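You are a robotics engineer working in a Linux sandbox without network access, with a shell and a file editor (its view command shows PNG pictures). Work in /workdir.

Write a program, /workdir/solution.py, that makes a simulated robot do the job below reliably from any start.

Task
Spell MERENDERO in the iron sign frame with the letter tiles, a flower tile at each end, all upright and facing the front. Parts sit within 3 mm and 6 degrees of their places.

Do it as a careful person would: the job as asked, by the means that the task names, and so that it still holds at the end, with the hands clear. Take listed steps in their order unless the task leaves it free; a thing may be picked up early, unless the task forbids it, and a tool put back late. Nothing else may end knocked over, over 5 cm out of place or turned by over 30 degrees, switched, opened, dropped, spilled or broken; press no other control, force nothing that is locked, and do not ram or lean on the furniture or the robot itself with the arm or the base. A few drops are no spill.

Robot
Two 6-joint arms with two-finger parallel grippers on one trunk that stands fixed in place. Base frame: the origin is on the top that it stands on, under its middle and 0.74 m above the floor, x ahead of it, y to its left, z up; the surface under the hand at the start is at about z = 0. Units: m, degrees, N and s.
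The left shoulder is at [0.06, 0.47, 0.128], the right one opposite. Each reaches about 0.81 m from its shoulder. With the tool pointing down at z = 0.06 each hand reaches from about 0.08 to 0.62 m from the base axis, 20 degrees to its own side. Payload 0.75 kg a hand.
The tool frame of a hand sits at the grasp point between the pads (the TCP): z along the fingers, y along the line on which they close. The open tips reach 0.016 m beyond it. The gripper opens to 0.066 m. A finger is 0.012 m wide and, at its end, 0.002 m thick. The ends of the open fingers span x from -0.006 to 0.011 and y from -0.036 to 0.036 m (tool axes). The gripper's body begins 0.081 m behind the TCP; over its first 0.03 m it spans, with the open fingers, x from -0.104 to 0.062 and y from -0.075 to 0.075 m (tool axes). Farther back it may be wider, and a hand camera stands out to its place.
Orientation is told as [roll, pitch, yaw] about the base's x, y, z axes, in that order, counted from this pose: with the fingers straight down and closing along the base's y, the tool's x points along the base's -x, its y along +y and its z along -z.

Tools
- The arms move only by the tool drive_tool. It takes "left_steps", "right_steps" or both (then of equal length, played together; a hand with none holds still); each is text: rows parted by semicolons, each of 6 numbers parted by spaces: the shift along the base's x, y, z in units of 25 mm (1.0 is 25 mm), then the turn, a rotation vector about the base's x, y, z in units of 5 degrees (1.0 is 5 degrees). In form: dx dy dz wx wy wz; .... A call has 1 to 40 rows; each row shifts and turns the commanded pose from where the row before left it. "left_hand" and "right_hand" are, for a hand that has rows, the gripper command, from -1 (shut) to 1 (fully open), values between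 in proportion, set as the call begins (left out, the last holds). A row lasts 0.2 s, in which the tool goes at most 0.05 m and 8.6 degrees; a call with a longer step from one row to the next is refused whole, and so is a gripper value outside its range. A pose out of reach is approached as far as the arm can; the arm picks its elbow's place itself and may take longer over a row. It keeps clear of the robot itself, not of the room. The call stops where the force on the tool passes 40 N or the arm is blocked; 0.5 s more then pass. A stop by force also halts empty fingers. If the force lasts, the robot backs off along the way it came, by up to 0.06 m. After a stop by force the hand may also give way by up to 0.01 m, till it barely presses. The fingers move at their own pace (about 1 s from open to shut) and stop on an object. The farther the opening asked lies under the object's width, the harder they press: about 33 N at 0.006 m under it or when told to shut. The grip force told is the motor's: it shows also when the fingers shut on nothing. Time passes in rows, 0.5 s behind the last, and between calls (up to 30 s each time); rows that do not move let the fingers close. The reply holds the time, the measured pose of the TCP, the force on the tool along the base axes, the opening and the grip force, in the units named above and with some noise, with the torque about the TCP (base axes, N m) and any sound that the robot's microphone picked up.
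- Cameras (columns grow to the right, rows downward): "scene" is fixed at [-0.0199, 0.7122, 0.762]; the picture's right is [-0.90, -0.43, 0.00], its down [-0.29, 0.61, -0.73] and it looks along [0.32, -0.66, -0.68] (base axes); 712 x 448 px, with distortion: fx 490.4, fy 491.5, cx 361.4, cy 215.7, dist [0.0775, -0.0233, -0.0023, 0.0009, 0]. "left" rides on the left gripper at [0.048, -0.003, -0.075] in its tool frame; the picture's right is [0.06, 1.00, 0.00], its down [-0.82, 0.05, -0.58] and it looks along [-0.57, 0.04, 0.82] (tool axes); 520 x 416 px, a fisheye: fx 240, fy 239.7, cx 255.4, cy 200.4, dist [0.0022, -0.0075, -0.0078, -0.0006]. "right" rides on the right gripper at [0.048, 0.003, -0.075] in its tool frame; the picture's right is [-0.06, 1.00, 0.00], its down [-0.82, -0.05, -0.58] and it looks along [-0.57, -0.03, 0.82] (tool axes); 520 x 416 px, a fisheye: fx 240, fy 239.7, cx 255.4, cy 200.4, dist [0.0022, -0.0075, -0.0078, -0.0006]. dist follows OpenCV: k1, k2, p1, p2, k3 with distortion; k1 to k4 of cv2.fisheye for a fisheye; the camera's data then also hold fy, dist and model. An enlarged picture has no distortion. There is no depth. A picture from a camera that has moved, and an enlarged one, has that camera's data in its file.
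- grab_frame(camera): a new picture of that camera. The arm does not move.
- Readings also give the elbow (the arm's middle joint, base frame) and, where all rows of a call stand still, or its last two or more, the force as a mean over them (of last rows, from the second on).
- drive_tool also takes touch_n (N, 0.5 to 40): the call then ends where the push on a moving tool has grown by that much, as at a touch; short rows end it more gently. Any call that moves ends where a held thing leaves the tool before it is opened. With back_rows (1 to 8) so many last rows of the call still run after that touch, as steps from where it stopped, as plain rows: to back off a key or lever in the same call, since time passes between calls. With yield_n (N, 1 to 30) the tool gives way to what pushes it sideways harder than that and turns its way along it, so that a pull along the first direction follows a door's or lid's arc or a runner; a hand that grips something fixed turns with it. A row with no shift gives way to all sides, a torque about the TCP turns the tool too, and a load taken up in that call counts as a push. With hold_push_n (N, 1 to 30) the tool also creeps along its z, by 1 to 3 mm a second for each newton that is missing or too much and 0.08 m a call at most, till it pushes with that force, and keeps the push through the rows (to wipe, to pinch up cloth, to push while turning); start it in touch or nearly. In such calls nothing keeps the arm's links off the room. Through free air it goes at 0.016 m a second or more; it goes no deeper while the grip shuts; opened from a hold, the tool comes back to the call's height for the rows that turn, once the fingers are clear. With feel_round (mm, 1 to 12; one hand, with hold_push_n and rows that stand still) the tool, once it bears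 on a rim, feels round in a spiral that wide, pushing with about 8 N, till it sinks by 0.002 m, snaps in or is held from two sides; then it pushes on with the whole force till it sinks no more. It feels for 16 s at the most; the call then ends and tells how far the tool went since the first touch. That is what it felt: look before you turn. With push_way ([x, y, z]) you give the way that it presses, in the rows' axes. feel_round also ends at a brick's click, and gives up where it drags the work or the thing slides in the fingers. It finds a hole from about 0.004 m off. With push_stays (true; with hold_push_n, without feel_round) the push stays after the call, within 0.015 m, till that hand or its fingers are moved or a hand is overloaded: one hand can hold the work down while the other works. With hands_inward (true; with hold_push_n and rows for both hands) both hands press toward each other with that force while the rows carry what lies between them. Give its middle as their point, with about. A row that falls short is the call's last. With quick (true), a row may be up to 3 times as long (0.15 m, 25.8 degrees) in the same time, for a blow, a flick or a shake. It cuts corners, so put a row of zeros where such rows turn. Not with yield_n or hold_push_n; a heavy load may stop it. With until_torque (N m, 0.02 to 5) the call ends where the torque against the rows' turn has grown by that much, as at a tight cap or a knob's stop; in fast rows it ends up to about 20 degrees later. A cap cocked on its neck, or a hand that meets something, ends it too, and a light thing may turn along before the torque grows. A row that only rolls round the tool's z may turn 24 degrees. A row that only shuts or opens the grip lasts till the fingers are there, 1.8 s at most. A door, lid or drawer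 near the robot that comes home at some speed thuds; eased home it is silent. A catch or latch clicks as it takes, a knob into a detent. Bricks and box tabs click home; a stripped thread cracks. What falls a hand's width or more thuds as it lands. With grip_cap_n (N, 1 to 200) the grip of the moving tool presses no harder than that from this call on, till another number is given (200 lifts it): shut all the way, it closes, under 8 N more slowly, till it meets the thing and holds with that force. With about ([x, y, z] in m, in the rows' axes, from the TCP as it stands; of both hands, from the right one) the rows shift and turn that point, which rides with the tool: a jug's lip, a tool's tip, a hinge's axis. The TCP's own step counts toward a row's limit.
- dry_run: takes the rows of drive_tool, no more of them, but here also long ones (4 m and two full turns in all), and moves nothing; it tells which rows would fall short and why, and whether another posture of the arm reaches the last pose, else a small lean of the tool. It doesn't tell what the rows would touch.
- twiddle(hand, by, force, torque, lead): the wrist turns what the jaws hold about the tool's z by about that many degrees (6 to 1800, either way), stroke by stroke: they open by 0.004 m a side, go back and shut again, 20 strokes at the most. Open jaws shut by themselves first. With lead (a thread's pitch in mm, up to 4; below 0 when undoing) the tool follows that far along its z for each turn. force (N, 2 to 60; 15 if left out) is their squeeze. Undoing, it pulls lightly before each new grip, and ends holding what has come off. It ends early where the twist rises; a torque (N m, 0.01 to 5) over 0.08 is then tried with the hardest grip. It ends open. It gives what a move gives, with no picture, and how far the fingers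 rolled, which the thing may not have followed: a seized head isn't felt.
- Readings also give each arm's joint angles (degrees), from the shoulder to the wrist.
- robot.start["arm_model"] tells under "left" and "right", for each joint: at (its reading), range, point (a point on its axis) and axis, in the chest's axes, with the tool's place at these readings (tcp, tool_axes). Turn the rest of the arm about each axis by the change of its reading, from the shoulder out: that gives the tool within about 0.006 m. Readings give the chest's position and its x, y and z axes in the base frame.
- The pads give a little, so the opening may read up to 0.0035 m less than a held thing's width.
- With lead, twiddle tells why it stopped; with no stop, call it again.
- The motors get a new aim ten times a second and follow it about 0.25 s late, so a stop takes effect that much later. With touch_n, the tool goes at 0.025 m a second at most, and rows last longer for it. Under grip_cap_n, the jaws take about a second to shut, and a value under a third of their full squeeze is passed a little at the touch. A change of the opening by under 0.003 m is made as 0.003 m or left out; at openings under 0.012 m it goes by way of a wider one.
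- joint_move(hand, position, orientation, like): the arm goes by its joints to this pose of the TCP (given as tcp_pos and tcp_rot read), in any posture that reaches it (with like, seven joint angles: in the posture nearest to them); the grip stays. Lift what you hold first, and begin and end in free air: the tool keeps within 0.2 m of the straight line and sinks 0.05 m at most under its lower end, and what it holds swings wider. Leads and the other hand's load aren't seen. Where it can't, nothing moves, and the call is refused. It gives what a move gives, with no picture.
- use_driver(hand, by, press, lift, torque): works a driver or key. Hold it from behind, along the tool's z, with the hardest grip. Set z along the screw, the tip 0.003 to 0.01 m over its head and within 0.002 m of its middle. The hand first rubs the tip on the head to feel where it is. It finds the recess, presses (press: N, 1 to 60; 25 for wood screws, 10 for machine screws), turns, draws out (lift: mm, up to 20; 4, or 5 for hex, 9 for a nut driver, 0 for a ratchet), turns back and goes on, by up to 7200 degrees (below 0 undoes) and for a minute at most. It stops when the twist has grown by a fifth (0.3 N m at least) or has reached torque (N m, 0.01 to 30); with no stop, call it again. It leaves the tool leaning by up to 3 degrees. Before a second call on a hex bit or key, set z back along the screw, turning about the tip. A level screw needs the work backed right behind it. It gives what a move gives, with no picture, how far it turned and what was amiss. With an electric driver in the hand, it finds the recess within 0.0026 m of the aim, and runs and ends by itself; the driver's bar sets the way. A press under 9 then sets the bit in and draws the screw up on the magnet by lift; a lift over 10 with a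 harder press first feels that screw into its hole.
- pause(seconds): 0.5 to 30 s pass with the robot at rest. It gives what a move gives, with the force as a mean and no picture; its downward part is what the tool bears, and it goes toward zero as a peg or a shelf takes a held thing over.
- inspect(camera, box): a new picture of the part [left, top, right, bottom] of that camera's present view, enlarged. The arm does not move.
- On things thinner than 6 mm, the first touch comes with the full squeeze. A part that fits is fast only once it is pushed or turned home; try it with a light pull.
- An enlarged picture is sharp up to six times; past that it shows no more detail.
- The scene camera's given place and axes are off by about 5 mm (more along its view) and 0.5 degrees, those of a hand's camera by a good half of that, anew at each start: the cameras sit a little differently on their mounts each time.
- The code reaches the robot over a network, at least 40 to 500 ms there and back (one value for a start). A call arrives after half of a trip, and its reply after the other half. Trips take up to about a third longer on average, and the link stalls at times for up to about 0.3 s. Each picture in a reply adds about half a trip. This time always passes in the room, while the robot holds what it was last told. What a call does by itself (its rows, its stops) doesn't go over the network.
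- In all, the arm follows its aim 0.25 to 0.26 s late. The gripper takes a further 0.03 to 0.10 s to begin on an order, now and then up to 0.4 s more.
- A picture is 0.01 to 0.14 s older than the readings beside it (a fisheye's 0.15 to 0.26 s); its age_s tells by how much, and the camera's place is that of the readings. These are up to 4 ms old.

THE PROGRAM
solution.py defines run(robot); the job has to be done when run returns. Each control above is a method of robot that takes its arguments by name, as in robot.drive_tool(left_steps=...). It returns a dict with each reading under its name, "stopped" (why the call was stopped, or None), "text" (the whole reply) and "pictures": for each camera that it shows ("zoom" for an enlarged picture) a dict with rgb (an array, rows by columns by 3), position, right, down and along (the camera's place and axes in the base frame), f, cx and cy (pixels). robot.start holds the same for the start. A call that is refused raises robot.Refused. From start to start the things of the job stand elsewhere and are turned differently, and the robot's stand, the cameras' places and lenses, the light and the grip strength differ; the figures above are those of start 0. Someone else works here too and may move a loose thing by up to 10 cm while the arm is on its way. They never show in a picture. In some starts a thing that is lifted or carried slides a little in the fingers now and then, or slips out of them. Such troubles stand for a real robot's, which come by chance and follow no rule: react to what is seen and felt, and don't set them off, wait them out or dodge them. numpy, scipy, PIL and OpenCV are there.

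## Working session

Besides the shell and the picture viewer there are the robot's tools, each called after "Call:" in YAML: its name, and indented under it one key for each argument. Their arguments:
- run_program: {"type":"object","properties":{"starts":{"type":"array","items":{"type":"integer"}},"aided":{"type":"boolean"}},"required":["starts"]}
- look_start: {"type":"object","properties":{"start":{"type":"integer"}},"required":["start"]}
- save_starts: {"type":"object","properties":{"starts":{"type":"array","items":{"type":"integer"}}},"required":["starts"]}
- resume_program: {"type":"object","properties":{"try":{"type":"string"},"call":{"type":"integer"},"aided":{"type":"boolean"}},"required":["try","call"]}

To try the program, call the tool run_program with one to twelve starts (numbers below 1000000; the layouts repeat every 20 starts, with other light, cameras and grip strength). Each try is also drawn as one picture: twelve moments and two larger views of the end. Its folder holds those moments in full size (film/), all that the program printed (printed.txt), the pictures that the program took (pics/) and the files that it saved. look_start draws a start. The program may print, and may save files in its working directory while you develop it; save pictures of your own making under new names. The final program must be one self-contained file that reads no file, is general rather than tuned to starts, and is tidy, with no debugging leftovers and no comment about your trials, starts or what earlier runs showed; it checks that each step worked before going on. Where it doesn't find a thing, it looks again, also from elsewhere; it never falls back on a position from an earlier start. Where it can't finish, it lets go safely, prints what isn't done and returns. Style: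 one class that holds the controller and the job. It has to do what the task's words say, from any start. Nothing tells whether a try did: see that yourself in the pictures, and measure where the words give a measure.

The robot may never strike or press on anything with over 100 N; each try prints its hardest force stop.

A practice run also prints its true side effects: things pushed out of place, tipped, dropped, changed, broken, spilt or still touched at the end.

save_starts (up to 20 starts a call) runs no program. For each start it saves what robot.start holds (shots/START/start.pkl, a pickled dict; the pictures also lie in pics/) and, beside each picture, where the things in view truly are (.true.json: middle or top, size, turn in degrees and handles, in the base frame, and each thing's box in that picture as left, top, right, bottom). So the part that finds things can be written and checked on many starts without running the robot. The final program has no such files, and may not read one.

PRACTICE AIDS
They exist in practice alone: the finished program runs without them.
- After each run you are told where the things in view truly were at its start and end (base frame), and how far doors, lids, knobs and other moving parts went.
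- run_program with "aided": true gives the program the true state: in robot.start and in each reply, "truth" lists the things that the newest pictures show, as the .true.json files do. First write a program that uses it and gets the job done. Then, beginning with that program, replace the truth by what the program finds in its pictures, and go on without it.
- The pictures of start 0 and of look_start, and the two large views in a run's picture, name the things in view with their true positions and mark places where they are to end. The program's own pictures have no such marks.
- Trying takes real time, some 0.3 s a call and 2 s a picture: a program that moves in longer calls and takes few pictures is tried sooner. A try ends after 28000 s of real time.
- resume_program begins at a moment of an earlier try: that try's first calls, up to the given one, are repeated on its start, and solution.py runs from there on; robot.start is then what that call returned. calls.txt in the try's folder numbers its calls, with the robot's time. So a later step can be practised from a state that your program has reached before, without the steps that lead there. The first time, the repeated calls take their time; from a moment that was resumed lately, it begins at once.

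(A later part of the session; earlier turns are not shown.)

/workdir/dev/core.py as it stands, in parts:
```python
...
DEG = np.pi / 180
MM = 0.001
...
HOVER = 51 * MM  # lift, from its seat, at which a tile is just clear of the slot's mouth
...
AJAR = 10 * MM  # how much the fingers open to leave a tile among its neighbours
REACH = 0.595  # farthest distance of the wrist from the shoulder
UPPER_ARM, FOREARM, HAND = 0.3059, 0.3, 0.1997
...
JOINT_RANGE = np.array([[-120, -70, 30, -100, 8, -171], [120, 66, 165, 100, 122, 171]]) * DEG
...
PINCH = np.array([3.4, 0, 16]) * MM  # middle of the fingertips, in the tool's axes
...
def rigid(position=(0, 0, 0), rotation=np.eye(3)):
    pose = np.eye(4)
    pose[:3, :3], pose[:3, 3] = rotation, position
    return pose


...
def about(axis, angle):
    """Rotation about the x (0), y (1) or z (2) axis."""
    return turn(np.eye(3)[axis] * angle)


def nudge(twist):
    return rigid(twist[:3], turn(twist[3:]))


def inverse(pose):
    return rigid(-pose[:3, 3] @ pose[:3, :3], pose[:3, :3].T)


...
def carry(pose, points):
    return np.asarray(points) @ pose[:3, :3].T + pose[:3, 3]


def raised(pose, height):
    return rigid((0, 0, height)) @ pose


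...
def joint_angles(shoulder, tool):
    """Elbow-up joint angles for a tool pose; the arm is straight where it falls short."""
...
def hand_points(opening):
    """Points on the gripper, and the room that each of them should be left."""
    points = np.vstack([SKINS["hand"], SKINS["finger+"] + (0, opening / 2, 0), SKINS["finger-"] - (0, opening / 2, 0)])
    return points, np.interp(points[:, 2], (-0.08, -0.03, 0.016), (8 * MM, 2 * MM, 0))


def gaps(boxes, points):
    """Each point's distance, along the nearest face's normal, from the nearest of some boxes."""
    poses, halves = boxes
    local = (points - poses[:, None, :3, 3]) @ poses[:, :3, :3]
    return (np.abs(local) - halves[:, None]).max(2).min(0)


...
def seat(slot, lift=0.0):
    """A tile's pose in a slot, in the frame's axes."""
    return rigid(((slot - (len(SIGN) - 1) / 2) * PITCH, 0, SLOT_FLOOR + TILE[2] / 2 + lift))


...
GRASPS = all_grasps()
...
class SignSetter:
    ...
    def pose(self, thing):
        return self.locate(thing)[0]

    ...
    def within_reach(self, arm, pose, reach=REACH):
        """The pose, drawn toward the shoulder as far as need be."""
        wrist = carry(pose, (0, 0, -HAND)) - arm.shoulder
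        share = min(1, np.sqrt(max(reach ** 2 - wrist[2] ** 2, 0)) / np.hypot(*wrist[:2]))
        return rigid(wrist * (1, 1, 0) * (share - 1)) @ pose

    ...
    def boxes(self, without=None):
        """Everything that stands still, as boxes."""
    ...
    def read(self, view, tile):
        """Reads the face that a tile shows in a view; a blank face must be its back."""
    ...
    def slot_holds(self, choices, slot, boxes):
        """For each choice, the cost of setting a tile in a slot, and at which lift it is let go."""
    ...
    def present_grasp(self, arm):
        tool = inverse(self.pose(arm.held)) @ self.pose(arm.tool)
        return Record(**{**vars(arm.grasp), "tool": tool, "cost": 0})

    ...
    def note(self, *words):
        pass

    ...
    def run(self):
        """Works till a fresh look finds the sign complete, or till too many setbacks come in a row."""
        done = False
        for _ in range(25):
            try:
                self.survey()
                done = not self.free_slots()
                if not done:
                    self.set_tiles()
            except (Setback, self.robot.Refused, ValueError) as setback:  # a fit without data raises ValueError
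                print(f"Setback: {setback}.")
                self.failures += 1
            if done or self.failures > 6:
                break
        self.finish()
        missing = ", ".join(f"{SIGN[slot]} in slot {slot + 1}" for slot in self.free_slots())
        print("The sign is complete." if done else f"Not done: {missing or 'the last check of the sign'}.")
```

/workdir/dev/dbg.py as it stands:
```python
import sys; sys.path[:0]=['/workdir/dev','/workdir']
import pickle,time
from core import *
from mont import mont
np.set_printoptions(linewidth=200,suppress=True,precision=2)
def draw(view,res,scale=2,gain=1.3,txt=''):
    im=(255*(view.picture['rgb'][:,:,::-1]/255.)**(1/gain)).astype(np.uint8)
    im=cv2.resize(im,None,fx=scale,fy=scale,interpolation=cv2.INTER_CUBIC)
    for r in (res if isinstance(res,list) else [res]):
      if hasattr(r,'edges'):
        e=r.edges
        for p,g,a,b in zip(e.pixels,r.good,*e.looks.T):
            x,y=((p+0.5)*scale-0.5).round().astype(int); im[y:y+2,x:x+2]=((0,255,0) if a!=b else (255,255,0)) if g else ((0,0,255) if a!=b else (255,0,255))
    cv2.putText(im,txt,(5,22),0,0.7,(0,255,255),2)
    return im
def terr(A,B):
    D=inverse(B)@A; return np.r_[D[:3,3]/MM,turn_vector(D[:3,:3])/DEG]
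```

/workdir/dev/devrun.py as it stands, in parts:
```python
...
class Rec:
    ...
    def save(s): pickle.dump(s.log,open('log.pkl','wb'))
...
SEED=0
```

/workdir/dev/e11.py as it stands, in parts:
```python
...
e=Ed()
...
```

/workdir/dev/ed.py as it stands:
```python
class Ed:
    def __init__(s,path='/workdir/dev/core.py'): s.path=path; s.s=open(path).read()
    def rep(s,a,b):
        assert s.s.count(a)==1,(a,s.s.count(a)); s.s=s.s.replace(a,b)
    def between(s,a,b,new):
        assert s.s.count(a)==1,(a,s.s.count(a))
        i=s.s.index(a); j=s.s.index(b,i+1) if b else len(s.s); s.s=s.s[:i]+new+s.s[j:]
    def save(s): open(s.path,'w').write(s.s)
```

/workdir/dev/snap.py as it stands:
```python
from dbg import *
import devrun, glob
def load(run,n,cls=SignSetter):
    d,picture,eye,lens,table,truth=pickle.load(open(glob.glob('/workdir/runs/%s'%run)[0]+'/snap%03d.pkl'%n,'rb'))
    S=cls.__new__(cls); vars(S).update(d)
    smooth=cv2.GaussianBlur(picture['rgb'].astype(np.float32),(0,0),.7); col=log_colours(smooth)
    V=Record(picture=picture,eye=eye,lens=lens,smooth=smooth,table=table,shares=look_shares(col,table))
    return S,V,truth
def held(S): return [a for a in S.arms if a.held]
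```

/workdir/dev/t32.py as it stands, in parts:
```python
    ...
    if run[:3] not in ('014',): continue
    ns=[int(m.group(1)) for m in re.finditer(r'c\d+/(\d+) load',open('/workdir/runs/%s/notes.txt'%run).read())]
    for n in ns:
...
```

Call:
run_program:
  starts: [1014,1019,1000,1017,1001,1002,1003,1004,1005,1006,1007,1008]

```text
start 1014: the program ran to its end; ended at 584 s after 407 calls; force stops 0; side effects: none; picture: runs/017_start1014/film.png
truly, at the start (base frame, m): iron sign frame middle [0.168, -0.112, 0.036], turned -93.0 degrees; flower tile middle [0.31, 0.225, 0.042], turned -90.0 degrees; letter tile middle [0.21, -0.413, 0.042], turned -90.0 degrees; letter tile middle [0.21, 0.173, 0.042], turned -90.0 degrees; letter tile middle [0.31, 0.277, 0.042], turned -90.0 degrees; letter tile middle [0.31, -0.465, 0.042], turned -90.0 degrees; letter tile middle [0.21, 0.277, 0.042], turned -90.0 degrees; letter tile middle [0.21, -0.517, 0.042], turned -90.0 degrees; letter tile middle [0.21, -0.465, 0.042], turned -90.0 degrees; letter tile middle [0.31, -0.413, 0.042], turned -90.0 degrees; letter tile middle [0.21, 0.225, 0.042], turned -90.0 degrees; flower tile middle [0.31, 0.173, 0.042], turned -90.0 degrees
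truly, at the end (base frame, m): iron sign frame middle [0.168, -0.112, 0.036], turned -93.0 degrees; flower tile middle [0.177, 0.088, 0.066], turned -93.0 degrees; letter tile middle [0.176, 0.048, 0.066], turned -92.0 degrees; letter tile middle [0.174, 0.008, 0.066], turned -93.0 degrees; letter tile middle [0.172, -0.032, 0.066], turned -92.0 degrees; letter tile middle [0.17, -0.072, 0.066], turned -93.0 degrees; letter tile middle [0.169, -0.112, 0.066], turned -92.0 degrees; letter tile middle [0.166, -0.151, 0.066], turned -93.0 degrees; letter tile middle [0.165, -0.191, 0.066], turned -93.0 degrees; letter tile middle [0.163, -0.231, 0.066], turned -93.0 degrees; letter tile middle [0.161, -0.271, 0.066], turned -93.0 degrees; flower tile middle [0.159, -0.312, 0.066], turned -92.0 degrees
The sign is complete.

start 1019: the program ran to its end; ended at 515 s after 345 calls; force stops 0; side effects: none; picture: runs/017_start1019/film.png
truly, at the start (base frame, m): iron sign frame middle [0.233, -0.161, 0.036], turned -87.0 degrees; flower tile middle [0.36, 0.175, 0.042], turned -90.0 degrees; letter tile middle [0.26, -0.463, 0.042], turned -90.0 degrees; letter tile middle [0.26, 0.123, 0.042], turned -90.0 degrees; letter tile middle [0.36, 0.227, 0.042], turned -90.0 degrees; letter tile middle [0.36, -0.515, 0.042], turned -90.0 degrees; letter tile middle [0.26, 0.227, 0.042], turned -90.0 degrees; letter tile middle [0.26, -0.567, 0.042], turned -90.0 degrees; letter tile middle [0.26, -0.515, 0.042], turned -90.0 degrees; letter tile middle [0.36, -0.463, 0.042], turned -90.0 degrees; letter tile middle [0.26, 0.175, 0.042], turned -90.0 degrees; flower tile middle [0.36, 0.123, 0.042], turned -90.0 degrees
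truly, at the end (base frame, m): iron sign frame middle [0.233, -0.161, 0.036], turned -87.0 degrees; flower tile middle [0.222, 0.039, 0.066], turned -87.0 degrees; letter tile middle [0.224, -0.001, 0.066], turned -87.0 degrees; letter tile middle [0.226, -0.041, 0.066], turned -87.0 degrees; letter tile middle [0.228, -0.081, 0.066], turned -87.0 degrees; letter tile middle [0.238, -0.241, 0.066], turned -87.0 degrees; letter tile middle [0.233, -0.161, 0.066], turned -87.0 degrees; letter tile middle [0.235, -0.201, 0.066], turned -87.0 degrees; letter tile middle [0.231, -0.121, 0.066], turned -87.0 degrees; letter tile middle [0.24, -0.281, 0.066], turned -87.0 degrees; letter tile middle [0.242, -0.321, 0.066], turned -88.0 degrees; flower tile middle [0.245, -0.36, 0.066], turned -87.0 degrees
The sign is complete.

start 1000: the program ran to its end; ended at 544 s after 377 calls; force stops 0; side effects: none; picture: runs/017_start1000/film.png
truly, at the start (base frame, m): iron sign frame middle [0.257, 0.035, 0.036], turned 81.0 degrees; flower tile middle [0.36, 0.375, 0.042], turned -90.0 degrees; letter tile middle [0.26, -0.263, 0.042], turned -90.0 degrees; letter tile middle [0.26, 0.323, 0.042], turned -90.0 degrees; letter tile middle [0.36, 0.427, 0.042], turned -90.0 degrees; letter tile middle [0.36, -0.315, 0.042], turned -90.0 degrees; letter tile middle [0.26, 0.427, 0.042], turned -90.0 degrees; letter tile middle [0.26, -0.367, 0.042], turned -90.0 degrees; letter tile middle [0.26, -0.315, 0.042], turned -90.0 degrees; letter tile middle [0.36, -0.263, 0.042], turned -90.0 degrees; letter tile middle [0.26, 0.375, 0.042], turned -90.0 degrees; flower tile middle [0.36, 0.323, 0.042], turned -90.0 degrees
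truly, at the end (base frame, m): iron sign frame middle [0.257, 0.035, 0.036], turned 81.0 degrees; flower tile middle [0.288, 0.232, 0.066], turned 81.0 degrees; letter tile middle [0.231, -0.123, 0.066], turned 81.0 degrees; letter tile middle [0.27, 0.113, 0.066], turned 81.0 degrees; letter tile middle [0.276, 0.153, 0.066], turned 81.0 degrees; letter tile middle [0.251, -0.004, 0.066], turned 81.0 degrees; letter tile middle [0.257, 0.035, 0.066], turned 81.0 degrees; letter tile middle [0.263, 0.075, 0.066], turned 81.0 degrees; letter tile middle [0.238, -0.084, 0.066], turned 81.0 degrees; letter tile middle [0.244, -0.044, 0.066], turned 81.0 degrees; letter tile middle [0.283, 0.193, 0.066], turned 81.0 degrees; flower tile middle [0.225, -0.163, 0.066], turned 81.0 degrees
The sign is complete.

start 1017: the program ran to its end; ended at 594 s after 395 calls; force stops 0; side effects: none; picture: runs/017_start1017/film.png
truly, at the start (base frame, m): iron sign frame middle [0.239, -0.111, 0.036], turned -67.0 degrees; flower tile middle [0.36, 0.225, 0.042], turned -90.0 degrees; letter tile middle [0.26, -0.413, 0.042], turned -90.0 degrees; letter tile middle [0.26, 0.173, 0.042], turned -90.0 degrees; letter tile middle [0.36, 0.277, 0.042], turned -90.0 degrees; letter tile middle [0.36, -0.465, 0.042], turned -90.0 degrees; letter tile middle [0.26, 0.277, 0.042], turned -90.0 degrees; letter tile middle [0.26, -0.517, 0.042], turned -90.0 degrees; letter tile middle [0.26, -0.465, 0.042], turned -90.0 degrees; letter tile middle [0.36, -0.413, 0.042], turned -90.0 degrees; letter tile middle [0.26, 0.225, 0.042], turned -90.0 degrees; flower tile middle [0.36, 0.173, 0.042], turned -90.0 degrees
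truly, at the end (base frame, m): iron sign frame middle [0.239, -0.111, 0.036], turned -67.0 degrees; flower tile middle [0.162, 0.073, 0.066], turned -67.0 degrees; letter tile middle [0.177, 0.036, 0.066], turned -68.0 degrees; letter tile middle [0.193, -0.001, 0.066], turned -68.0 degrees; letter tile middle [0.208, -0.038, 0.066], turned -67.0 degrees; letter tile middle [0.271, -0.184, 0.066], turned -67.0 degrees; letter tile middle [0.239, -0.111, 0.066], turned -67.0 degrees; letter tile middle [0.255, -0.148, 0.066], turned -67.0 degrees; letter tile middle [0.224, -0.074, 0.066], turned -67.0 degrees; letter tile middle [0.286, -0.222, 0.066], turned -68.0 degrees; letter tile middle [0.302, -0.258, 0.066], turned -67.0 degrees; flower tile middle [0.317, -0.295, 0.066], turned -68.0 degrees
The sign is complete.

start 1001: the program ran to its end; ended at 741 s after 492 calls; force stops 0; side effects: none; picture: runs/017_start1001/film.png
truly, at the start (base frame, m): iron sign frame middle [0.418, 0.033, 0.036], turned -158.0 degrees; flower tile middle [0.24, -0.275, 0.042], turned 90.0 degrees; letter tile middle [0.34, 0.363, 0.042], turned 90.0 degrees; letter tile middle [0.34, -0.223, 0.042], turned 90.0 degrees; letter tile middle [0.24, -0.327, 0.042], turned 90.0 degrees; letter tile middle [0.24, 0.415, 0.042], turned 90.0 degrees; letter tile middle [0.34, -0.327, 0.042], turned 90.0 degrees; letter tile middle [0.34, 0.467, 0.042], turned 90.0 degrees; letter tile middle [0.34, 0.415, 0.042], turned 90.0 degrees; letter tile middle [0.24, 0.363, 0.042], turned 90.0 degrees; letter tile middle [0.34, -0.275, 0.042], turned 90.0 degrees; flower tile middle [0.24, -0.223, 0.042], turned 90.0 degrees
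truly, at the end (base frame, m): iron sign frame middle [0.418, 0.033, 0.036], turned -158.0 degrees; flower tile middle [0.232, -0.042, 0.066], turned -158.0 degrees; letter tile middle [0.566, 0.093, 0.066], turned -158.0 degrees; letter tile middle [0.344, 0.003, 0.066], turned -158.0 degrees; letter tile middle [0.307, -0.012, 0.066], turned -158.0 degrees; letter tile middle [0.529, 0.077, 0.066], turned -158.0 degrees; letter tile middle [0.418, 0.033, 0.066], turned -158.0 degrees; letter tile middle [0.38, 0.018, 0.066], turned -158.0 degrees; letter tile middle [0.455, 0.047, 0.066], turned -158.0 degrees; letter tile middle [0.492, 0.062, 0.066], turned -158.0 degrees; letter tile middle [0.269, -0.028, 0.066], turned -158.0 degrees; flower tile middle [0.603, 0.107, 0.066], turned -158.0 degrees
Setback: some tiles were not found, or could not be brought to their slots.
The sign is complete.

start 1002: the program ran to its end; ended at 494 s after 378 calls; force stops 0; side effects: none; picture: runs/017_start1002/film.png
truly, at the start (base frame, m): iron sign frame middle [0.188, 0.015, 0.036], turned -103.0 degrees; flower tile middle [0.31, 0.375, 0.042], turned -90.0 degrees; letter tile middle [0.21, -0.263, 0.042], turned -90.0 degrees; letter tile middle [0.21, 0.323, 0.042], turned -90.0 degrees; letter tile middle [0.31, 0.427, 0.042], turned -90.0 degrees; letter tile middle [0.31, -0.315, 0.042], turned -90.0 degrees; letter tile middle [0.21, 0.427, 0.042], turned -90.0 degrees; letter tile middle [0.21, -0.367, 0.042], turned -90.0 degrees; letter tile middle [0.21, -0.315, 0.042], turned -90.0 degrees; letter tile middle [0.31, -0.263, 0.042], turned -90.0 degrees; letter tile middle [0.21, 0.375, 0.042], turned -90.0 degrees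; flower tile middle [0.31, 0.323, 0.042], turned -90.0 degrees
truly, at the end (base frame, m): iron sign frame middle [0.188, 0.015, 0.036], turned -103.0 degrees; flower tile middle [0.143, -0.18, 0.066], turned -103.0 degrees; letter tile middle [0.225, 0.171, 0.066], turned -102.0 degrees; letter tile middle [0.216, 0.132, 0.066], turned -103.0 degrees; letter tile middle [0.207, 0.093, 0.066], turned -103.0 degrees; letter tile middle [0.17, -0.063, 0.066], turned -103.0 degrees; letter tile middle [0.188, 0.015, 0.066], turned -103.0 degrees; letter tile middle [0.179, -0.024, 0.066], turned -103.0 degrees; letter tile middle [0.197, 0.054, 0.066], turned -104.0 degrees; letter tile middle [0.16, -0.102, 0.066], turned -103.0 degrees; letter tile middle [0.152, -0.141, 0.066], turned -103.0 degrees; flower tile middle [0.234, 0.21, 0.066], turned -103.0 degrees
The sign is complete.

start 1003: the program ran to its end; ended at 625 s after 458 calls; force stops 0; side effects: none; picture: runs/017_start1003/film.png
truly, at the start (base frame, m): iron sign frame middle [0.282, 0.118, 0.036], turned -4.0 degrees; flower tile middle [0.36, 0.375, 0.042], turned -90.0 degrees; letter tile middle [0.26, -0.263, 0.042], turned -90.0 degrees; letter tile middle [0.26, 0.323, 0.042], turned -90.0 degrees; letter tile middle [0.36, 0.427, 0.042], turned -90.0 degrees; letter tile middle [0.36, -0.315, 0.042], turned -90.0 degrees; letter tile middle [0.26, 0.427, 0.042], turned -90.0 degrees; letter tile middle [0.26, -0.367, 0.042], turned -90.0 degrees; letter tile middle [0.26, -0.315, 0.042], turned -90.0 degrees; letter tile middle [0.36, -0.263, 0.042], turned -90.0 degrees; letter tile middle [0.26, 0.375, 0.042], turned -90.0 degrees; flower tile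 middle [0.36, 0.323, 0.042], turned -90.0 degrees
truly, at the end (base frame, m): iron sign frame middle [0.282, 0.118, 0.036], turned -4.0 degrees; flower tile middle [0.481, 0.103, 0.066], turned -4.0 degrees; letter tile middle [0.122, 0.13, 0.066], turned -4.0 degrees; letter tile middle [0.362, 0.112, 0.066], turned -4.0 degrees; letter tile middle [0.402, 0.109, 0.066], turned -4.0 degrees; letter tile middle [0.242, 0.121, 0.066], turned -4.0 degrees; letter tile middle [0.282, 0.118, 0.066], turned -4.0 degrees; letter tile middle [0.322, 0.115, 0.066], turned -4.0 degrees; letter tile middle [0.162, 0.127, 0.066], turned -4.0 degrees; letter tile middle [0.202, 0.124, 0.066], turned -4.0 degrees; letter tile middle [0.441, 0.106, 0.066], turned -4.0 degrees; flower tile middle [0.083, 0.133, 0.066], turned -4.0 degrees
The sign is complete.

start 1004: the program ran to its end; ended at 697 s after 476 calls; force stops 0; side effects: none; picture: runs/017_start1004/film.png
truly, at the start (base frame, m): iron sign frame middle [0.302, -0.116, 0.036], turned 36.0 degrees; flower tile middle [0.36, 0.275, 0.042], turned -90.0 degrees; letter tile middle [0.26, -0.363, 0.042], turned -90.0 degrees; letter tile middle [0.26, 0.223, 0.042], turned -90.0 degrees; letter tile middle [0.36, 0.327, 0.042], turned -90.0 degrees; letter tile middle [0.36, -0.415, 0.042], turned -90.0 degrees; letter tile middle [0.26, 0.327, 0.042], turned -90.0 degrees; letter tile middle [0.26, -0.467, 0.042], turned -90.0 degrees; letter tile middle [0.26, -0.415, 0.042], turned -90.0 degrees; letter tile middle [0.36, -0.363, 0.042], turned -90.0 degrees; letter tile middle [0.26, 0.275, 0.042], turned -90.0 degrees; flower tile middle [0.36, 0.223, 0.042], turned -90.0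 degrees
truly, at the end (base frame, m): iron sign frame middle [0.302, -0.116, 0.036], turned 36.0 degrees; flower tile middle [0.464, 0.001, 0.066], turned 36.0 degrees; letter tile middle [0.172, -0.209, 0.066], turned 36.0 degrees; letter tile middle [0.269, -0.139, 0.066], turned 36.0 degrees; letter tile middle [0.237, -0.163, 0.066], turned 35.0 degrees; letter tile middle [0.367, -0.069, 0.066], turned 35.0 degrees; letter tile middle [0.302, -0.116, 0.066], turned 36.0 degrees; letter tile middle [0.334, -0.092, 0.066], turned 36.0 degrees; letter tile middle [0.204, -0.186, 0.066], turned 36.0 degrees; letter tile middle [0.399, -0.045, 0.066], turned 36.0 degrees; letter tile middle [0.432, -0.022, 0.066], turned 36.0 degrees; flower tile middle [0.14, -0.233, 0.066], turned 36.0 degrees
The sign is complete.

start 1005: the program ran to its end; ended at 612 s after 375 calls; force stops 0; side effects: none; picture: runs/017_start1005/film.png
truly, at the start (base frame, m): iron sign frame middle [0.239, -0.027, 0.036], turned 58.0 degrees; flower tile middle [0.31, 0.325, 0.042], turned -90.0 degrees; letter tile middle [0.21, -0.313, 0.042], turned -90.0 degrees; letter tile middle [0.21, 0.273, 0.042], turned -90.0 degrees; letter tile middle [0.31, 0.377, 0.042], turned -90.0 degrees; letter tile middle [0.31, -0.365, 0.042], turned -90.0 degrees; letter tile middle [0.21, 0.377, 0.042], turned -90.0 degrees; letter tile middle [0.21, -0.417, 0.042], turned -90.0 degrees; letter tile middle [0.21, -0.365, 0.042], turned -90.0 degrees; letter tile middle [0.31, -0.313, 0.042], turned -90.0 degrees; letter tile middle [0.21, 0.325, 0.042], turned -90.0 degrees; flower tile middle [0.31, 0.273, 0.042], turned -90.0 degrees
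truly, at the end (base frame, m): iron sign frame middle [0.239, -0.027, 0.036], turned 58.0 degrees; flower tile middle [0.131, -0.196, 0.066], turned 58.0 degrees; letter tile middle [0.153, -0.162, 0.066], turned 57.0 degrees; letter tile middle [0.282, 0.041, 0.066], turned 58.0 degrees; letter tile middle [0.304, 0.075, 0.066], turned 58.0 degrees; letter tile middle [0.174, -0.128, 0.066], turned 58.0 degrees; letter tile middle [0.239, -0.027, 0.066], turned 58.0 degrees; letter tile middle [0.26, 0.007, 0.066], turned 58.0 degrees; letter tile middle [0.217, -0.061, 0.066], turned 57.0 degrees; letter tile middle [0.196, -0.094, 0.066], turned 58.0 degrees; letter tile middle [0.325, 0.108, 0.066], turned 58.0 degrees; flower tile middle [0.346, 0.141, 0.066], turned 58.0 degrees
The sign is complete.

start 1006: the program ran to its end; ended at 677 s after 449 calls; force stops 0; side effects: none; picture: runs/017_start1006/film.png
truly, at the start (base frame, m): iron sign frame middle [0.298, -0.16, 0.036], turned -16.0 degrees; flower tile middle [0.36, 0.275, 0.042], turned -90.0 degrees; letter tile middle [0.26, -0.363, 0.042], turned -90.0 degrees; letter tile middle [0.26, 0.223, 0.042], turned -90.0 degrees; letter tile middle [0.36, 0.327, 0.042], turned -90.0 degrees; letter tile middle [0.36, -0.415, 0.042], turned -90.0 degrees; letter tile middle [0.26, 0.327, 0.042], turned -90.0 degrees; letter tile middle [0.26, -0.467, 0.042], turned -90.0 degrees; letter tile middle [0.26, -0.415, 0.042], turned -90.0 degrees; letter tile middle [0.36, -0.363, 0.042], turned -90.0 degrees; letter tile middle [0.26, 0.275, 0.042], turned -90.0 degrees; flower tile middle [0.36, 0.223, 0.042], turned -90.0 degrees
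truly, at the end (base frame, m): iron sign frame middle [0.298, -0.16, 0.036], turned -16.0 degrees; flower tile middle [0.49, -0.214, 0.066], turned -16.0 degrees; letter tile middle [0.144, -0.117, 0.066], turned -16.0 degrees; letter tile middle [0.259, -0.149, 0.066], turned -16.0 degrees; letter tile middle [0.413, -0.193, 0.066], turned -17.0 degrees; letter tile middle [0.375, -0.181, 0.066], turned -16.0 degrees; letter tile middle [0.298, -0.16, 0.066], turned -16.0 degrees; letter tile middle [0.336, -0.171, 0.066], turned -16.0 degrees; letter tile middle [0.182, -0.127, 0.066], turned -16.0 degrees; letter tile middle [0.22, -0.138, 0.066], turned -16.0 degrees; letter tile middle [0.452, -0.203, 0.066], turned -16.0 degrees; flower tile middle [0.105, -0.106, 0.066], turned -16.0 degrees
The sign is complete.

start 1007: the program ran to its end; ended at 523 s after 390 calls; force stops 0; side effects: none; picture: runs/017_start1007/film.png
truly, at the start (base frame, m): iron sign frame middle [0.285, -0.076, 0.036], turned -80.0 degrees; flower tile middle [0.36, 0.275, 0.042], turned -90.0 degrees; letter tile middle [0.26, -0.363, 0.042], turned -90.0 degrees; letter tile middle [0.26, 0.223, 0.042], turned -90.0 degrees; letter tile middle [0.36, 0.327, 0.042], turned -90.0 degrees; letter tile middle [0.36, -0.415, 0.042], turned -90.0 degrees; letter tile middle [0.26, 0.327, 0.042], turned -90.0 degrees; letter tile middle [0.26, -0.467, 0.042], turned -90.0 degrees; letter tile middle [0.26, -0.415, 0.042], turned -90.0 degrees; letter tile middle [0.36, -0.363, 0.042], turned -90.0 degrees; letter tile middle [0.26, 0.275, 0.042], turned -90.0 degrees; flower tile middle [0.36, 0.223, 0.042], turned -90.0 degrees
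truly, at the end (base frame, m): iron sign frame middle [0.285, -0.076, 0.036], turned -80.0 degrees; flower tile middle [0.25, 0.121, 0.066], turned -80.0 degrees; letter tile middle [0.257, 0.081, 0.066], turned -80.0 degrees; letter tile middle [0.264, 0.042, 0.066], turned -80.0 degrees; letter tile middle [0.271, 0.002, 0.066], turned -80.0 degrees; letter tile middle [0.299, -0.155, 0.066], turned -80.0 degrees; letter tile middle [0.285, -0.077, 0.066], turned -80.0 degrees; letter tile middle [0.292, -0.116, 0.066], turned -80.0 degrees; letter tile middle [0.278, -0.037, 0.066], turned -80.0 degrees; letter tile middle [0.306, -0.195, 0.066], turned -80.0 degrees; letter tile middle [0.313, -0.234, 0.066], turned -80.0 degrees; flower tile middle [0.32, -0.273, 0.066], turned -80.0 degrees
The sign is complete.

start 1008: the program ran to its end; ended at 559 s after 396 calls; force stops 0; side effects: none; picture: runs/017_start1008/film.png
truly, at the start (base frame, m): iron sign frame middle [0.289, -0.077, 0.036], turned -83.0 degrees; flower tile middle [0.36, 0.275, 0.042], turned -90.0 degrees; letter tile middle [0.26, -0.363, 0.042], turned -90.0 degrees; letter tile middle [0.26, 0.223, 0.042], turned -90.0 degrees; letter tile middle [0.36, 0.327, 0.042], turned -90.0 degrees; letter tile middle [0.36, -0.415, 0.042], turned -90.0 degrees; letter tile middle [0.26, 0.327, 0.042], turned -90.0 degrees; letter tile middle [0.26, -0.467, 0.042], turned -90.0 degrees; letter tile middle [0.26, -0.415, 0.042], turned -90.0 degrees; letter tile middle [0.36, -0.363, 0.042], turned -90.0 degrees; letter tile middle [0.26, 0.275, 0.042], turned -90.0 degrees; flower tile middle [0.36, 0.223, 0.042], turned -90.0 degrees
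truly, at the end (base frame, m): iron sign frame middle [0.289, -0.077, 0.036], turned -83.0 degrees; flower tile middle [0.266, 0.122, 0.066], turned -83.0 degrees; letter tile middle [0.271, 0.082, 0.066], turned -83.0 degrees; letter tile middle [0.275, 0.042, 0.066], turned -83.0 degrees; letter tile middle [0.28, 0.002, 0.066], turned -83.0 degrees; letter tile middle [0.298, -0.156, 0.066], turned -83.0 degrees; letter tile middle [0.289, -0.077, 0.066], turned -84.0 degrees; letter tile middle [0.294, -0.116, 0.066], turned -83.0 degrees; letter tile middle [0.285, -0.037, 0.066], turned -83.0 degrees; letter tile middle [0.303, -0.196, 0.066], turned -83.0 degrees; letter tile middle [0.308, -0.236, 0.066], turned -84.0 degrees; flower tile middle [0.312, -0.275, 0.066], turned -83.0 degrees
The sign is complete.
```

```bash
cd /workdir; cp solution.py dev/sol_v1.py; ls runs/017_start1001 runs/017_start1001/film; ls runs/017_start1001/pics | wc -l; cat runs/017_start1001/printed.txt | head; head -5 runs/017_start1001/calls.txt | cut -c1-200; cat mont.py
```

```text
runs/017_start1001:
calls.txt
film
film.png
pics
printed.txt
solution.py

runs/017_start1001/film:
00_0s.png
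01_21s.png
02_64s.png
03_94s.png
04_124s.png
05_176s.png
06_257s.png
07_319s.png
08_399s.png
09_494s.png
10_667s.png
11_741s.png
322
Setback: some tiles were not found, or could not be brought to their slots.
The sign is complete.
1 0.8 s joint_move
2 3.0 s drive_tool
3 3.9 s joint_move
4 5.7 s drive_tool
5 6.8 s pause
import sys, cv2, numpy as np
def mont(files, out, cols=2, w=None, labels=True):
    ims=[cv2.imread(f) if isinstance(f,str) else f for f in files]
    if w: ims=[cv2.resize(i,(w,int(i.shape[0]*w/i.shape[1])),interpolation=cv2.INTER_AREA if w<i.shape[1] else cv2.INTER_CUBIC) for i in ims]
    H=max(i.shape[0] for i in ims); W=max(i.shape[1] for i in ims)
    rows=(len(ims)+cols-1)//cols
    M=np.zeros((H*rows,W*cols,3),np.uint8)
    for k,i in enumerate(ims):
        i=i.copy()
        if labels and isinstance(files[k],str): cv2.putText(i,files[k].split('/')[-1][:-4],(3,14),0,0.45,(0,0,255),1)
        M[k//cols*H:k//cols*H+i.shape[0],k%cols*W:k%cols*W+i.shape[1]]=i
    cv2.imwrite(out,M)
if __name__=='__main__':
    mont(sys.argv[4:],sys.argv[1],int(sys.argv[2]),int(sys.argv[3]) or None)
```

View /workdir/runs/017_start1001/film.png

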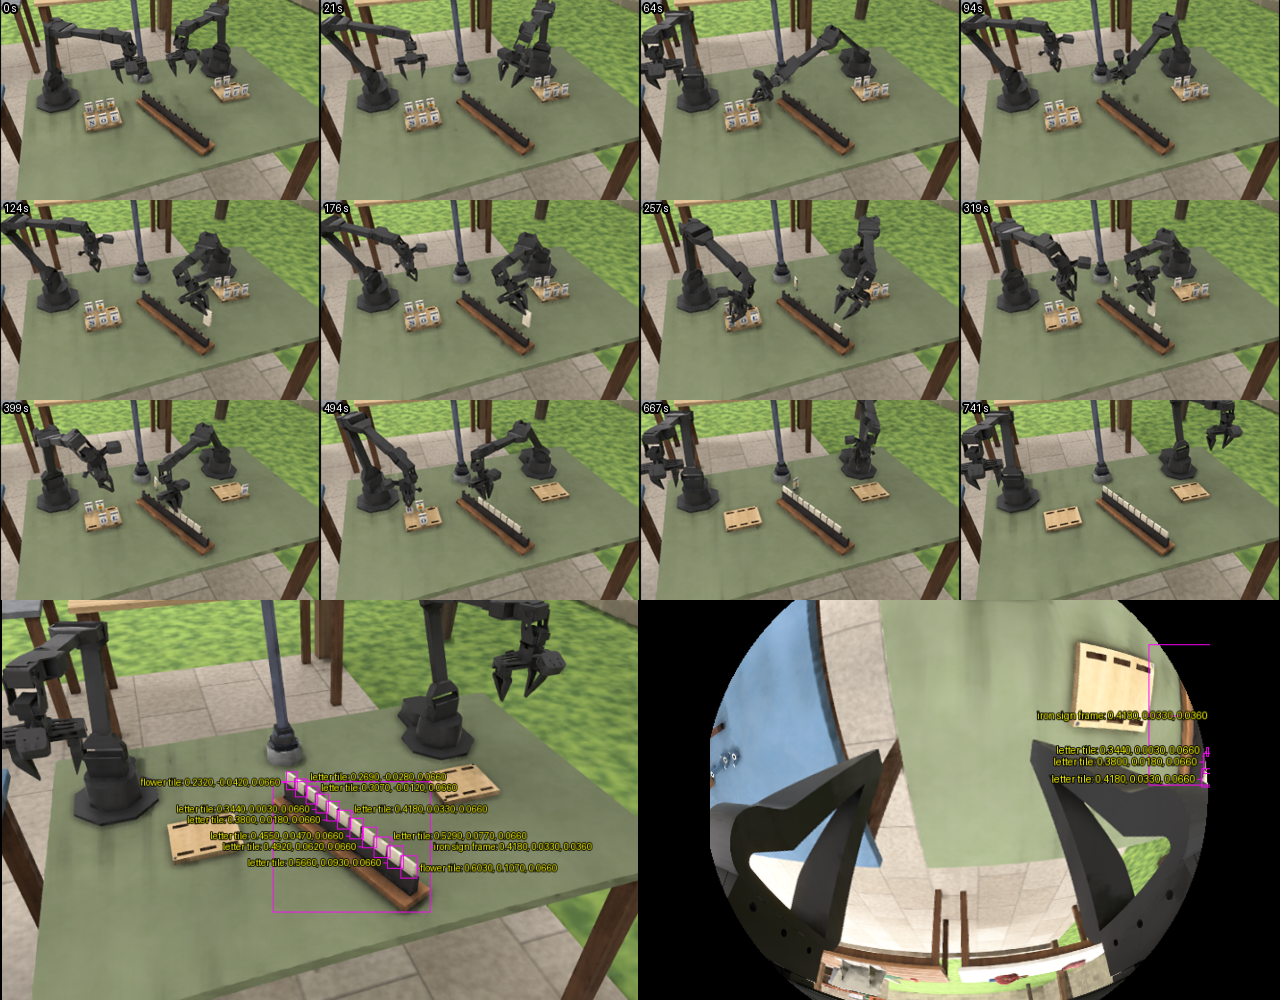

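```bash
cd /workdir; python3 mont.py pics/a.png 3 640 runs/017_start1001/film/0[3-7]*.png runs/017_start1001/film/10*.png; sed -n 45,150p runs/017_start1001/calls.txt | awk '{printf "%s:%s:%s ", $1,$2,substr($4,1,1)}'; ls runs/017_start1001/pics | tail -12
```

```text
45:88.5:d 46:89.6:p 47:89.7:g 48:93.3:d 49:94.4:p 50:94.6:g 51:95.0:i 52:96.5:d 53:97.8:d 54:99.0:d 55:100.4:d 56:101.5:p 57:101.6:i 58:107.3:d 59:108.4:p 60:108.5:g 61:110.1:d 62:111.2:p 63:111.3:g 64:112.5:d 65:113.5:d 66:115.0:d 67:116.2:d 68:123.8:d 69:124.9:p 70:125.0:g 71:128.4:d 72:129.5:p 73:129.6:g 74:129.9:i 75:142.0:d 76:143.1:p 77:143.2:g 78:146.7:d 79:147.8:p 80:147.9:g 81:148.3:i 82:149.9:d 83:151.1:d 84:152.3:d 85:153.7:d 86:154.8:p 87:155.0:i 88:160.6:d 89:161.7:p 90:161.8:g 91:163.4:d 92:164.5:p 93:164.7:g 94:165.8:d 95:167.2:d 96:168.5:d 97:176.5:d 98:177.6:p 99:177.7:g 100:181.1:d 101:182.3:p 102:182.4:g 103:182.7:i 104:194.2:d 105:195.3:p 106:195.4:g 107:198.9:d 108:200.1:p 109:200.2:g 110:200.5:i 111:202.2:d 112:203.4:d 113:205.0:d 114:206.4:d 115:207.5:p 116:207.6:i 117:217.6:d 118:218.7:p 119:218.8:g 120:220.4:d 121:221.5:p 122:221.6:g 123:223.1:d 124:224.3:d 125:229.2:d 126:230.3:p 127:230.4:g 128:233.8:d 129:234.9:p 130:235.0:g 131:235.3:i 132:237.2:d 133:238.3:p 134:238.4:i 135:238.8:i 136:240.8:d 137:242.3:d 138:243.7:d 139:244.7:d 140:246.2:d 141:247.2:p 142:247.4:i 143:253.8:d 144:254.9:p 145:255.0:g 146:256.6:d 147:257.7:p 148:257.9:g 149:259.3:d 150:260.5:d 524_left.json
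524_left.png
525_zoom.json
525_zoom.png
528_left.json
528_left.png
529_zoom.json
529_zoom.png
532_left.json
532_left.png
533_zoom.json
533_zoom.png
```

View /workdir/pics/a.png

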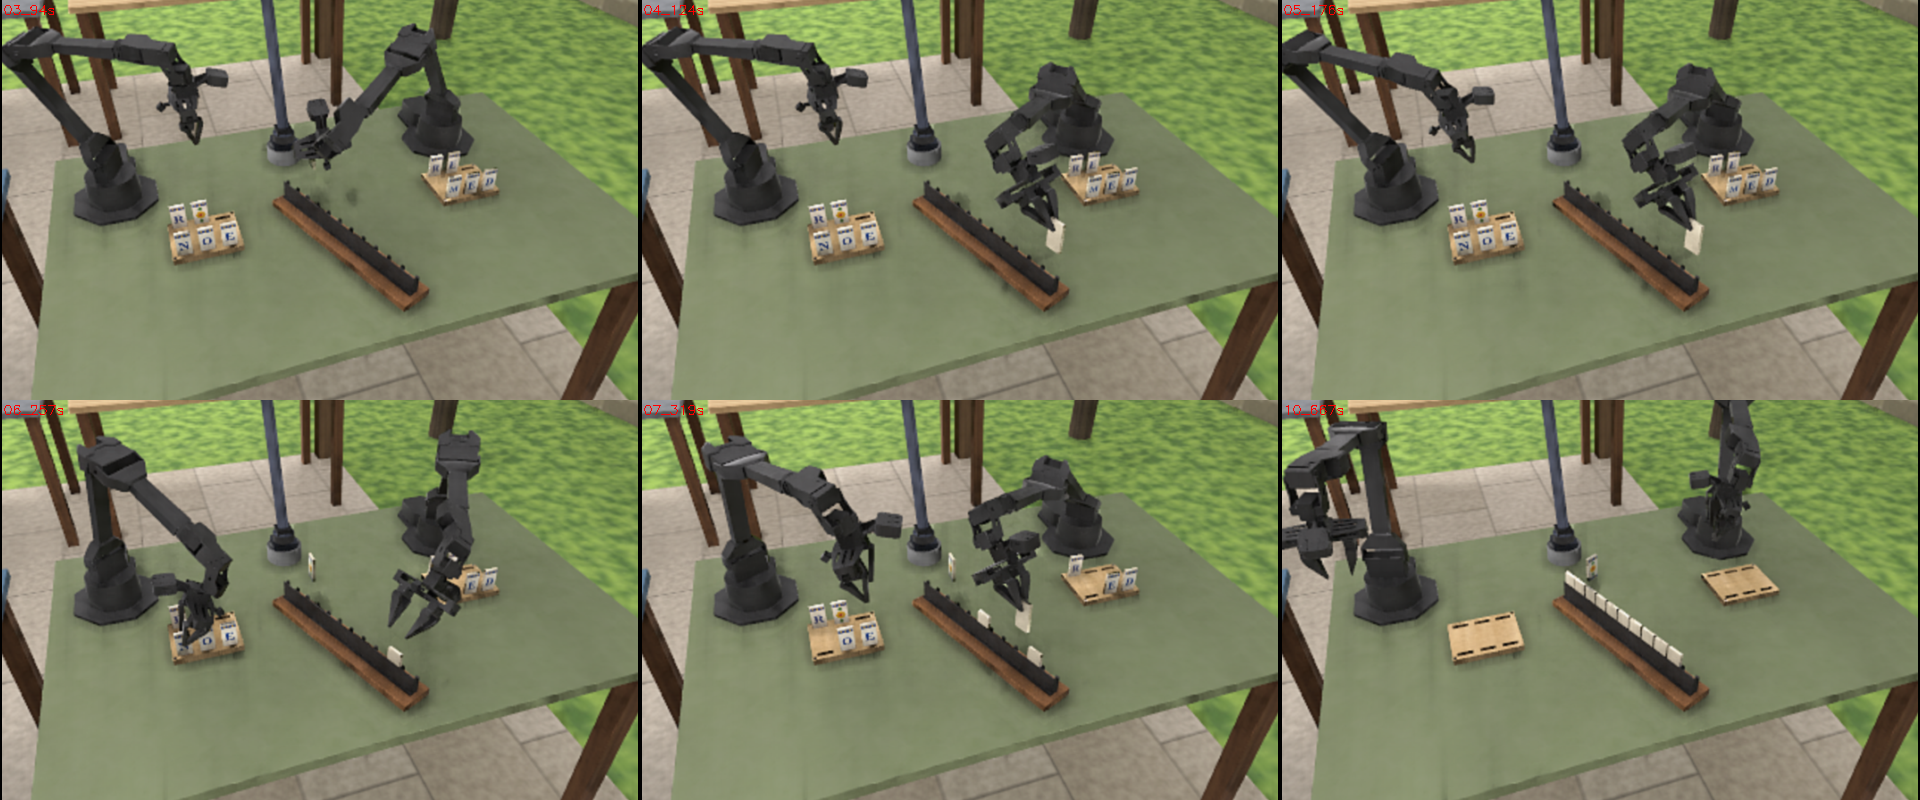

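```bash
cd /workdir/dev; ls ../runs | grep -E "start(1|101|121)$"; cat > t35.py <<'E'
from snap import *
import glob,re
def report(run):
    n=int(re.search(r'c\d+/(\d+) MOVE',open('/workdir/runs/%s/notes.txt'%run).read()).group(1))
    S,V,T=load(run,n); F=S.pose(S.frame); boxes=S.boxes(); ch=[(a,g) for a in S.arms for g in GRASPS]
    out=[]
    for slot in range(11):
        c,l=S.slot_holds(ch,slot,boxes); out.append((c.min(),slot,c,l))
    m,slot,c,l=max(out,key=lambda e:e[0])
    print(run,'worst slot',slot,(F@seat(slot))[:3,3].round(3),'n feasible',np.isfinite(c).sum())
    if m>3:
      for k in np.argsort(c)[:5]:
        if c[k]<np.inf:
            a,g=ch[k]; tool=F@seat(slot,l[k])@g.tool
            sp=[np.linalg.norm(carry(t,(0,0,-HAND))-a.shoulder)/MM for t in (tool,raised(tool,HOVER-l[k]))]
            pts,room=hand_points(g.width+AJAR); q=joint_angles(a.shoulder,tool)
            print('  ',a.name,k%len(GRASPS),'cost %.1f lift %.0f span %.0f %.0f gap %.1f zz %.2f room %.0f'%(c[k],l[k]/MM,*sp,(gaps(boxes,carry(tool,pts))-room).min()/MM,tool[2,2],np.minimum(q-JOINT_RANGE[0],JOINT_RANGE[1]-q).min()/DEG))
if __name__=='__main__':
    seen=set()
    for d in sorted(glob.glob('/workdir/runs/01[0-6]_start*'),reverse=True):
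        lay=int(d.split('start')[1])%20
        if lay in seen: continue
        try: report(d.split('/')[-1]); seen.add(lay)
        except Exception as e: pass
    print(sorted(seen))
E
python3 t35.py
```

```text
011_start1
012_start1
013_start1
014_start101
016_start131 worst slot 5 [ 0.33 -0.12  0.07] n feasible 23
016_start129 worst slot 7 [0.32 0.02 0.07] n feasible 34
016_start125 worst slot 10 [0.35 0.14 0.07] n feasible 26
016_start122 worst slot 0 [0.23 0.21 0.07] n feasible 31
015_start128 worst slot 10 [ 0.31 -0.27  0.07] n feasible 30
015_start120 worst slot 10 [0.29 0.23 0.07] n feasible 31
014_start118 worst slot 0 [0.32 0.21 0.07] n feasible 29
014_start117 worst slot 10 [ 0.31 -0.29  0.07] n feasible 25
014_start116 worst slot 0 [0.47 0.05 0.07] n feasible 6
014_start115 worst slot 10 [0.45 0.03 0.07] n feasible 9
014_start114 worst slot 10 [ 0.16 -0.31  0.07] n feasible 30
014_start113 worst slot 3 [0.35 0.01 0.07] n feasible 30
014_start107 worst slot 10 [ 0.32 -0.27  0.07] n feasible 30
014_start104 worst slot 10 [ 0.47 -0.    0.07] n feasible 7
014_start103 worst slot 10 [0.48 0.11 0.07] n feasible 16
014_start101 worst slot 0 [0.61 0.11 0.07] n feasible 5
   left 55 cost 5.1 lift 1 span 522 531 gap 18.0 zz -0.50 room 26
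   left 23 cost 5.1 lift 1 span 518 528 gap 18.0 zz -0.50 room 26
   left 22 cost 5.3 lift 1 span 549 562 gap 18.8 zz -0.71 room 24
   left 54 cost 5.4 lift 1 span 553 566 gap 18.8 zz -0.71 room 24
   left 38 cost 5.7 lift 1 span 579 588 gap 3.2 zz -0.57 room 12
013_start6 worst slot 1 [ 0.15 -0.11  0.07] n feasible 27
013_start12 worst slot 10 [ 0.22 -0.31  0.07] n feasible 32
013_start10 worst slot 10 [ 0.36 -0.32  0.07] n feasible 26
[0, 1, 2, 3, 4, 5, 6, 7, 8, 9, 10, 11, 12, 13, 14, 15, 16, 17, 18]
```

```bash
cd /workdir/dev; cat > e15.py <<'E'
from ed import Ed
e=Ed()
e.rep('''REACH = 0.595  # farthest distance of the wrist from the shoulder
''','''REACH = 0.595  # farthest distance of the wrist from the shoulder
EASY_REACH = 0.589  # what plans count on
''')
e.rep('''    return Record(tool=rigid(np.array(pinch) * MM - rotation @ PINCH, rotation), width=width, cost=cost,
                  by_faces=width < 0.02, opening=min(width + 34 * MM, 58 * MM))
''','''    return Record(tool=rigid(np.array(pinch) * MM - rotation @ PINCH, rotation), width=width, cost=cost,
                  opening=min(width + 34 * MM, 58 * MM), reach=EASY_REACH, dip=0.45)
''')
e.rep('''    """A pose of the tool in a tile's axes; the fingertips meet at pinch."""
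''','''    """A pose of the tool in a tile's axes; the fingertips meet at pinch.

    The grasp is used within a reach, and with the fingers pointing down by at least a dip.
    """
''')
e.rep('''    def strain(self, arm, pose):''','''    def strain(self, arm, pose, reach=EASY_REACH):''')
e.rep('''        if span > REACH - 6 * MM:''','''        if span > reach:''')
e.rep('''        if tool[2, 2] > -0.45 or abs(tool[2, 1]) > 0.6:
            return np.inf
        strain = self.strain(arm, tool)
        strain = max(strain, self.strain(arm, raised(tool, lift))) if strain < np.inf else strain
''','''        if tool[2, 2] > -grasp.dip or abs(tool[2, 1]) > 0.6:
            return np.inf
        strain = self.strain(arm, tool, grasp.reach)
        strain = max(strain, self.strain(arm, raised(tool, lift), grasp.reach)) if strain < np.inf else strain
''')
e.rep('''    def present_grasp(self, arm):
        tool = inverse(self.pose(arm.held)) @ self.pose(arm.tool)
        return Record(**{**vars(arm.grasp), "tool": tool, "cost": 0})
''','''    def present_grasp(self, arm):
        """The grasp as it has turned out, which may use the leeway that plans leave."""
        tool = inverse(self.pose(arm.held)) @ self.pose(arm.tool)
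        return Record(**{**vars(arm.grasp), "tool": tool, "cost": 0, "reach": REACH, "dip": 0.25})
''')
e.rep('''    def within_reach(self, arm, pose, reach=REACH):''','''    def within_reach(self, arm, pose):''')
e.rep('np.sqrt(max(reach ** 2 - wrist[2] ** 2, 0))','np.sqrt(max(REACH ** 2 - wrist[2] ** 2, 0))')
e.rep('''            if cost == np.inf:
                return
''','''            self.note('cost', cost, release, self.present_grasp(arm).tool[:3, 2], arm.grasp.tool[:3, 2])
            if cost == np.inf:
                return
''')
e.save()
E
grep -n "by_faces\|within_reach(" core.py; python3 e15.py; cat >> devrun.py <<'E'
class Shift(Dbg):
    """displaces what the program believes, as if things had been moved"""
    limit=5
    def __init__(s,robot):
        super().__init__(robot); s.k=0; s.rng=np.random.default_rng(int(abs(robot.start['left_tcp_pos'][0])*1e4)+SEED); s.rested=0
    def jolt(s,thing,along=False):
        P=s.pose(thing); a=s.rng.uniform(0,2*np.pi); d=s.rng.choice([.012,.025,.04,.07,.1])
        v=P[:3,0]*d*s.rng.choice([-1,1]) if along else about(2,a)@(d,0,0)
        yaw=0 if along else s.rng.uniform(-8,8)
        Q=rigid(P[:3,3]+v,about(2,yaw*DEG)@P[:3,:3]); thing.base=thing.base@nudge(s.state[thing.at])@inverse(P)@Q@inverse(nudge(s.state[thing.at]))
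        print('JOLT',thing.kind,(v@P[:3,:3]/MM).round(),'yaw %.0f'%yaw)
    def insert(s,arm):
        s.k+=1
        if s.k in (1,3,6): s.jolt(s.frame,along=s.k==6)
        if s.k>9: raise SystemExit
        super().insert(arm)
    def put_down(s,arm,pose):
        t=arm.held; super().put_down(arm,pose); s.rested+=1
        if s.rested==1: s.jolt(t)
E
cat > ../solution.py <<'E'
import sys; sys.path.insert(0,'/workdir/dev')
from devrun import *
def run(robot):
    f=[t for t in robot.start['truth'] if 'frame' in t['name']]
    far=not f or f[0]['centre'][0]>0.4
    R=Rec(robot); S=(Dbg if far else Shift)(R); out=sys.stdout; sys.stdout=open('notes.txt','w',buffering=1)
    try: S.run()
    except SystemExit: pass
    except Exception as e: traceback.print_exc(file=sys.stdout); print(repr(e),file=out)
    finally: R.save(); sys.stdout=out
    print(''.join(l for l in open('notes.txt') if l.startswith(('Setback','The sign','Not done','While','JOLT'))))
E
python3 -c "import devrun"; du -sh ../runs; df -h /workdir | tail -1
```

```text
424:                  by_faces=width < 0.02, opening=min(width + 34 * MM, 58 * MM))
994:    def within_reach(self, arm, pose, reach=REACH):
1064:        self.follow(arm, [self.joints_for(arm, self.within_reach(arm, step)) for step in way], **options)
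1080:        return self.within_reach(arm, raised(pose, max(0, CRUISE - carry(pose, points)[:, 2].min())))
1088:        return [self.joints_for(arm, self.within_reach(arm, step)) for step in eased([present, *over, pose], 0.2)]
9.1G	../runs
/dev/vda        252G   11G   71G  14% /
```

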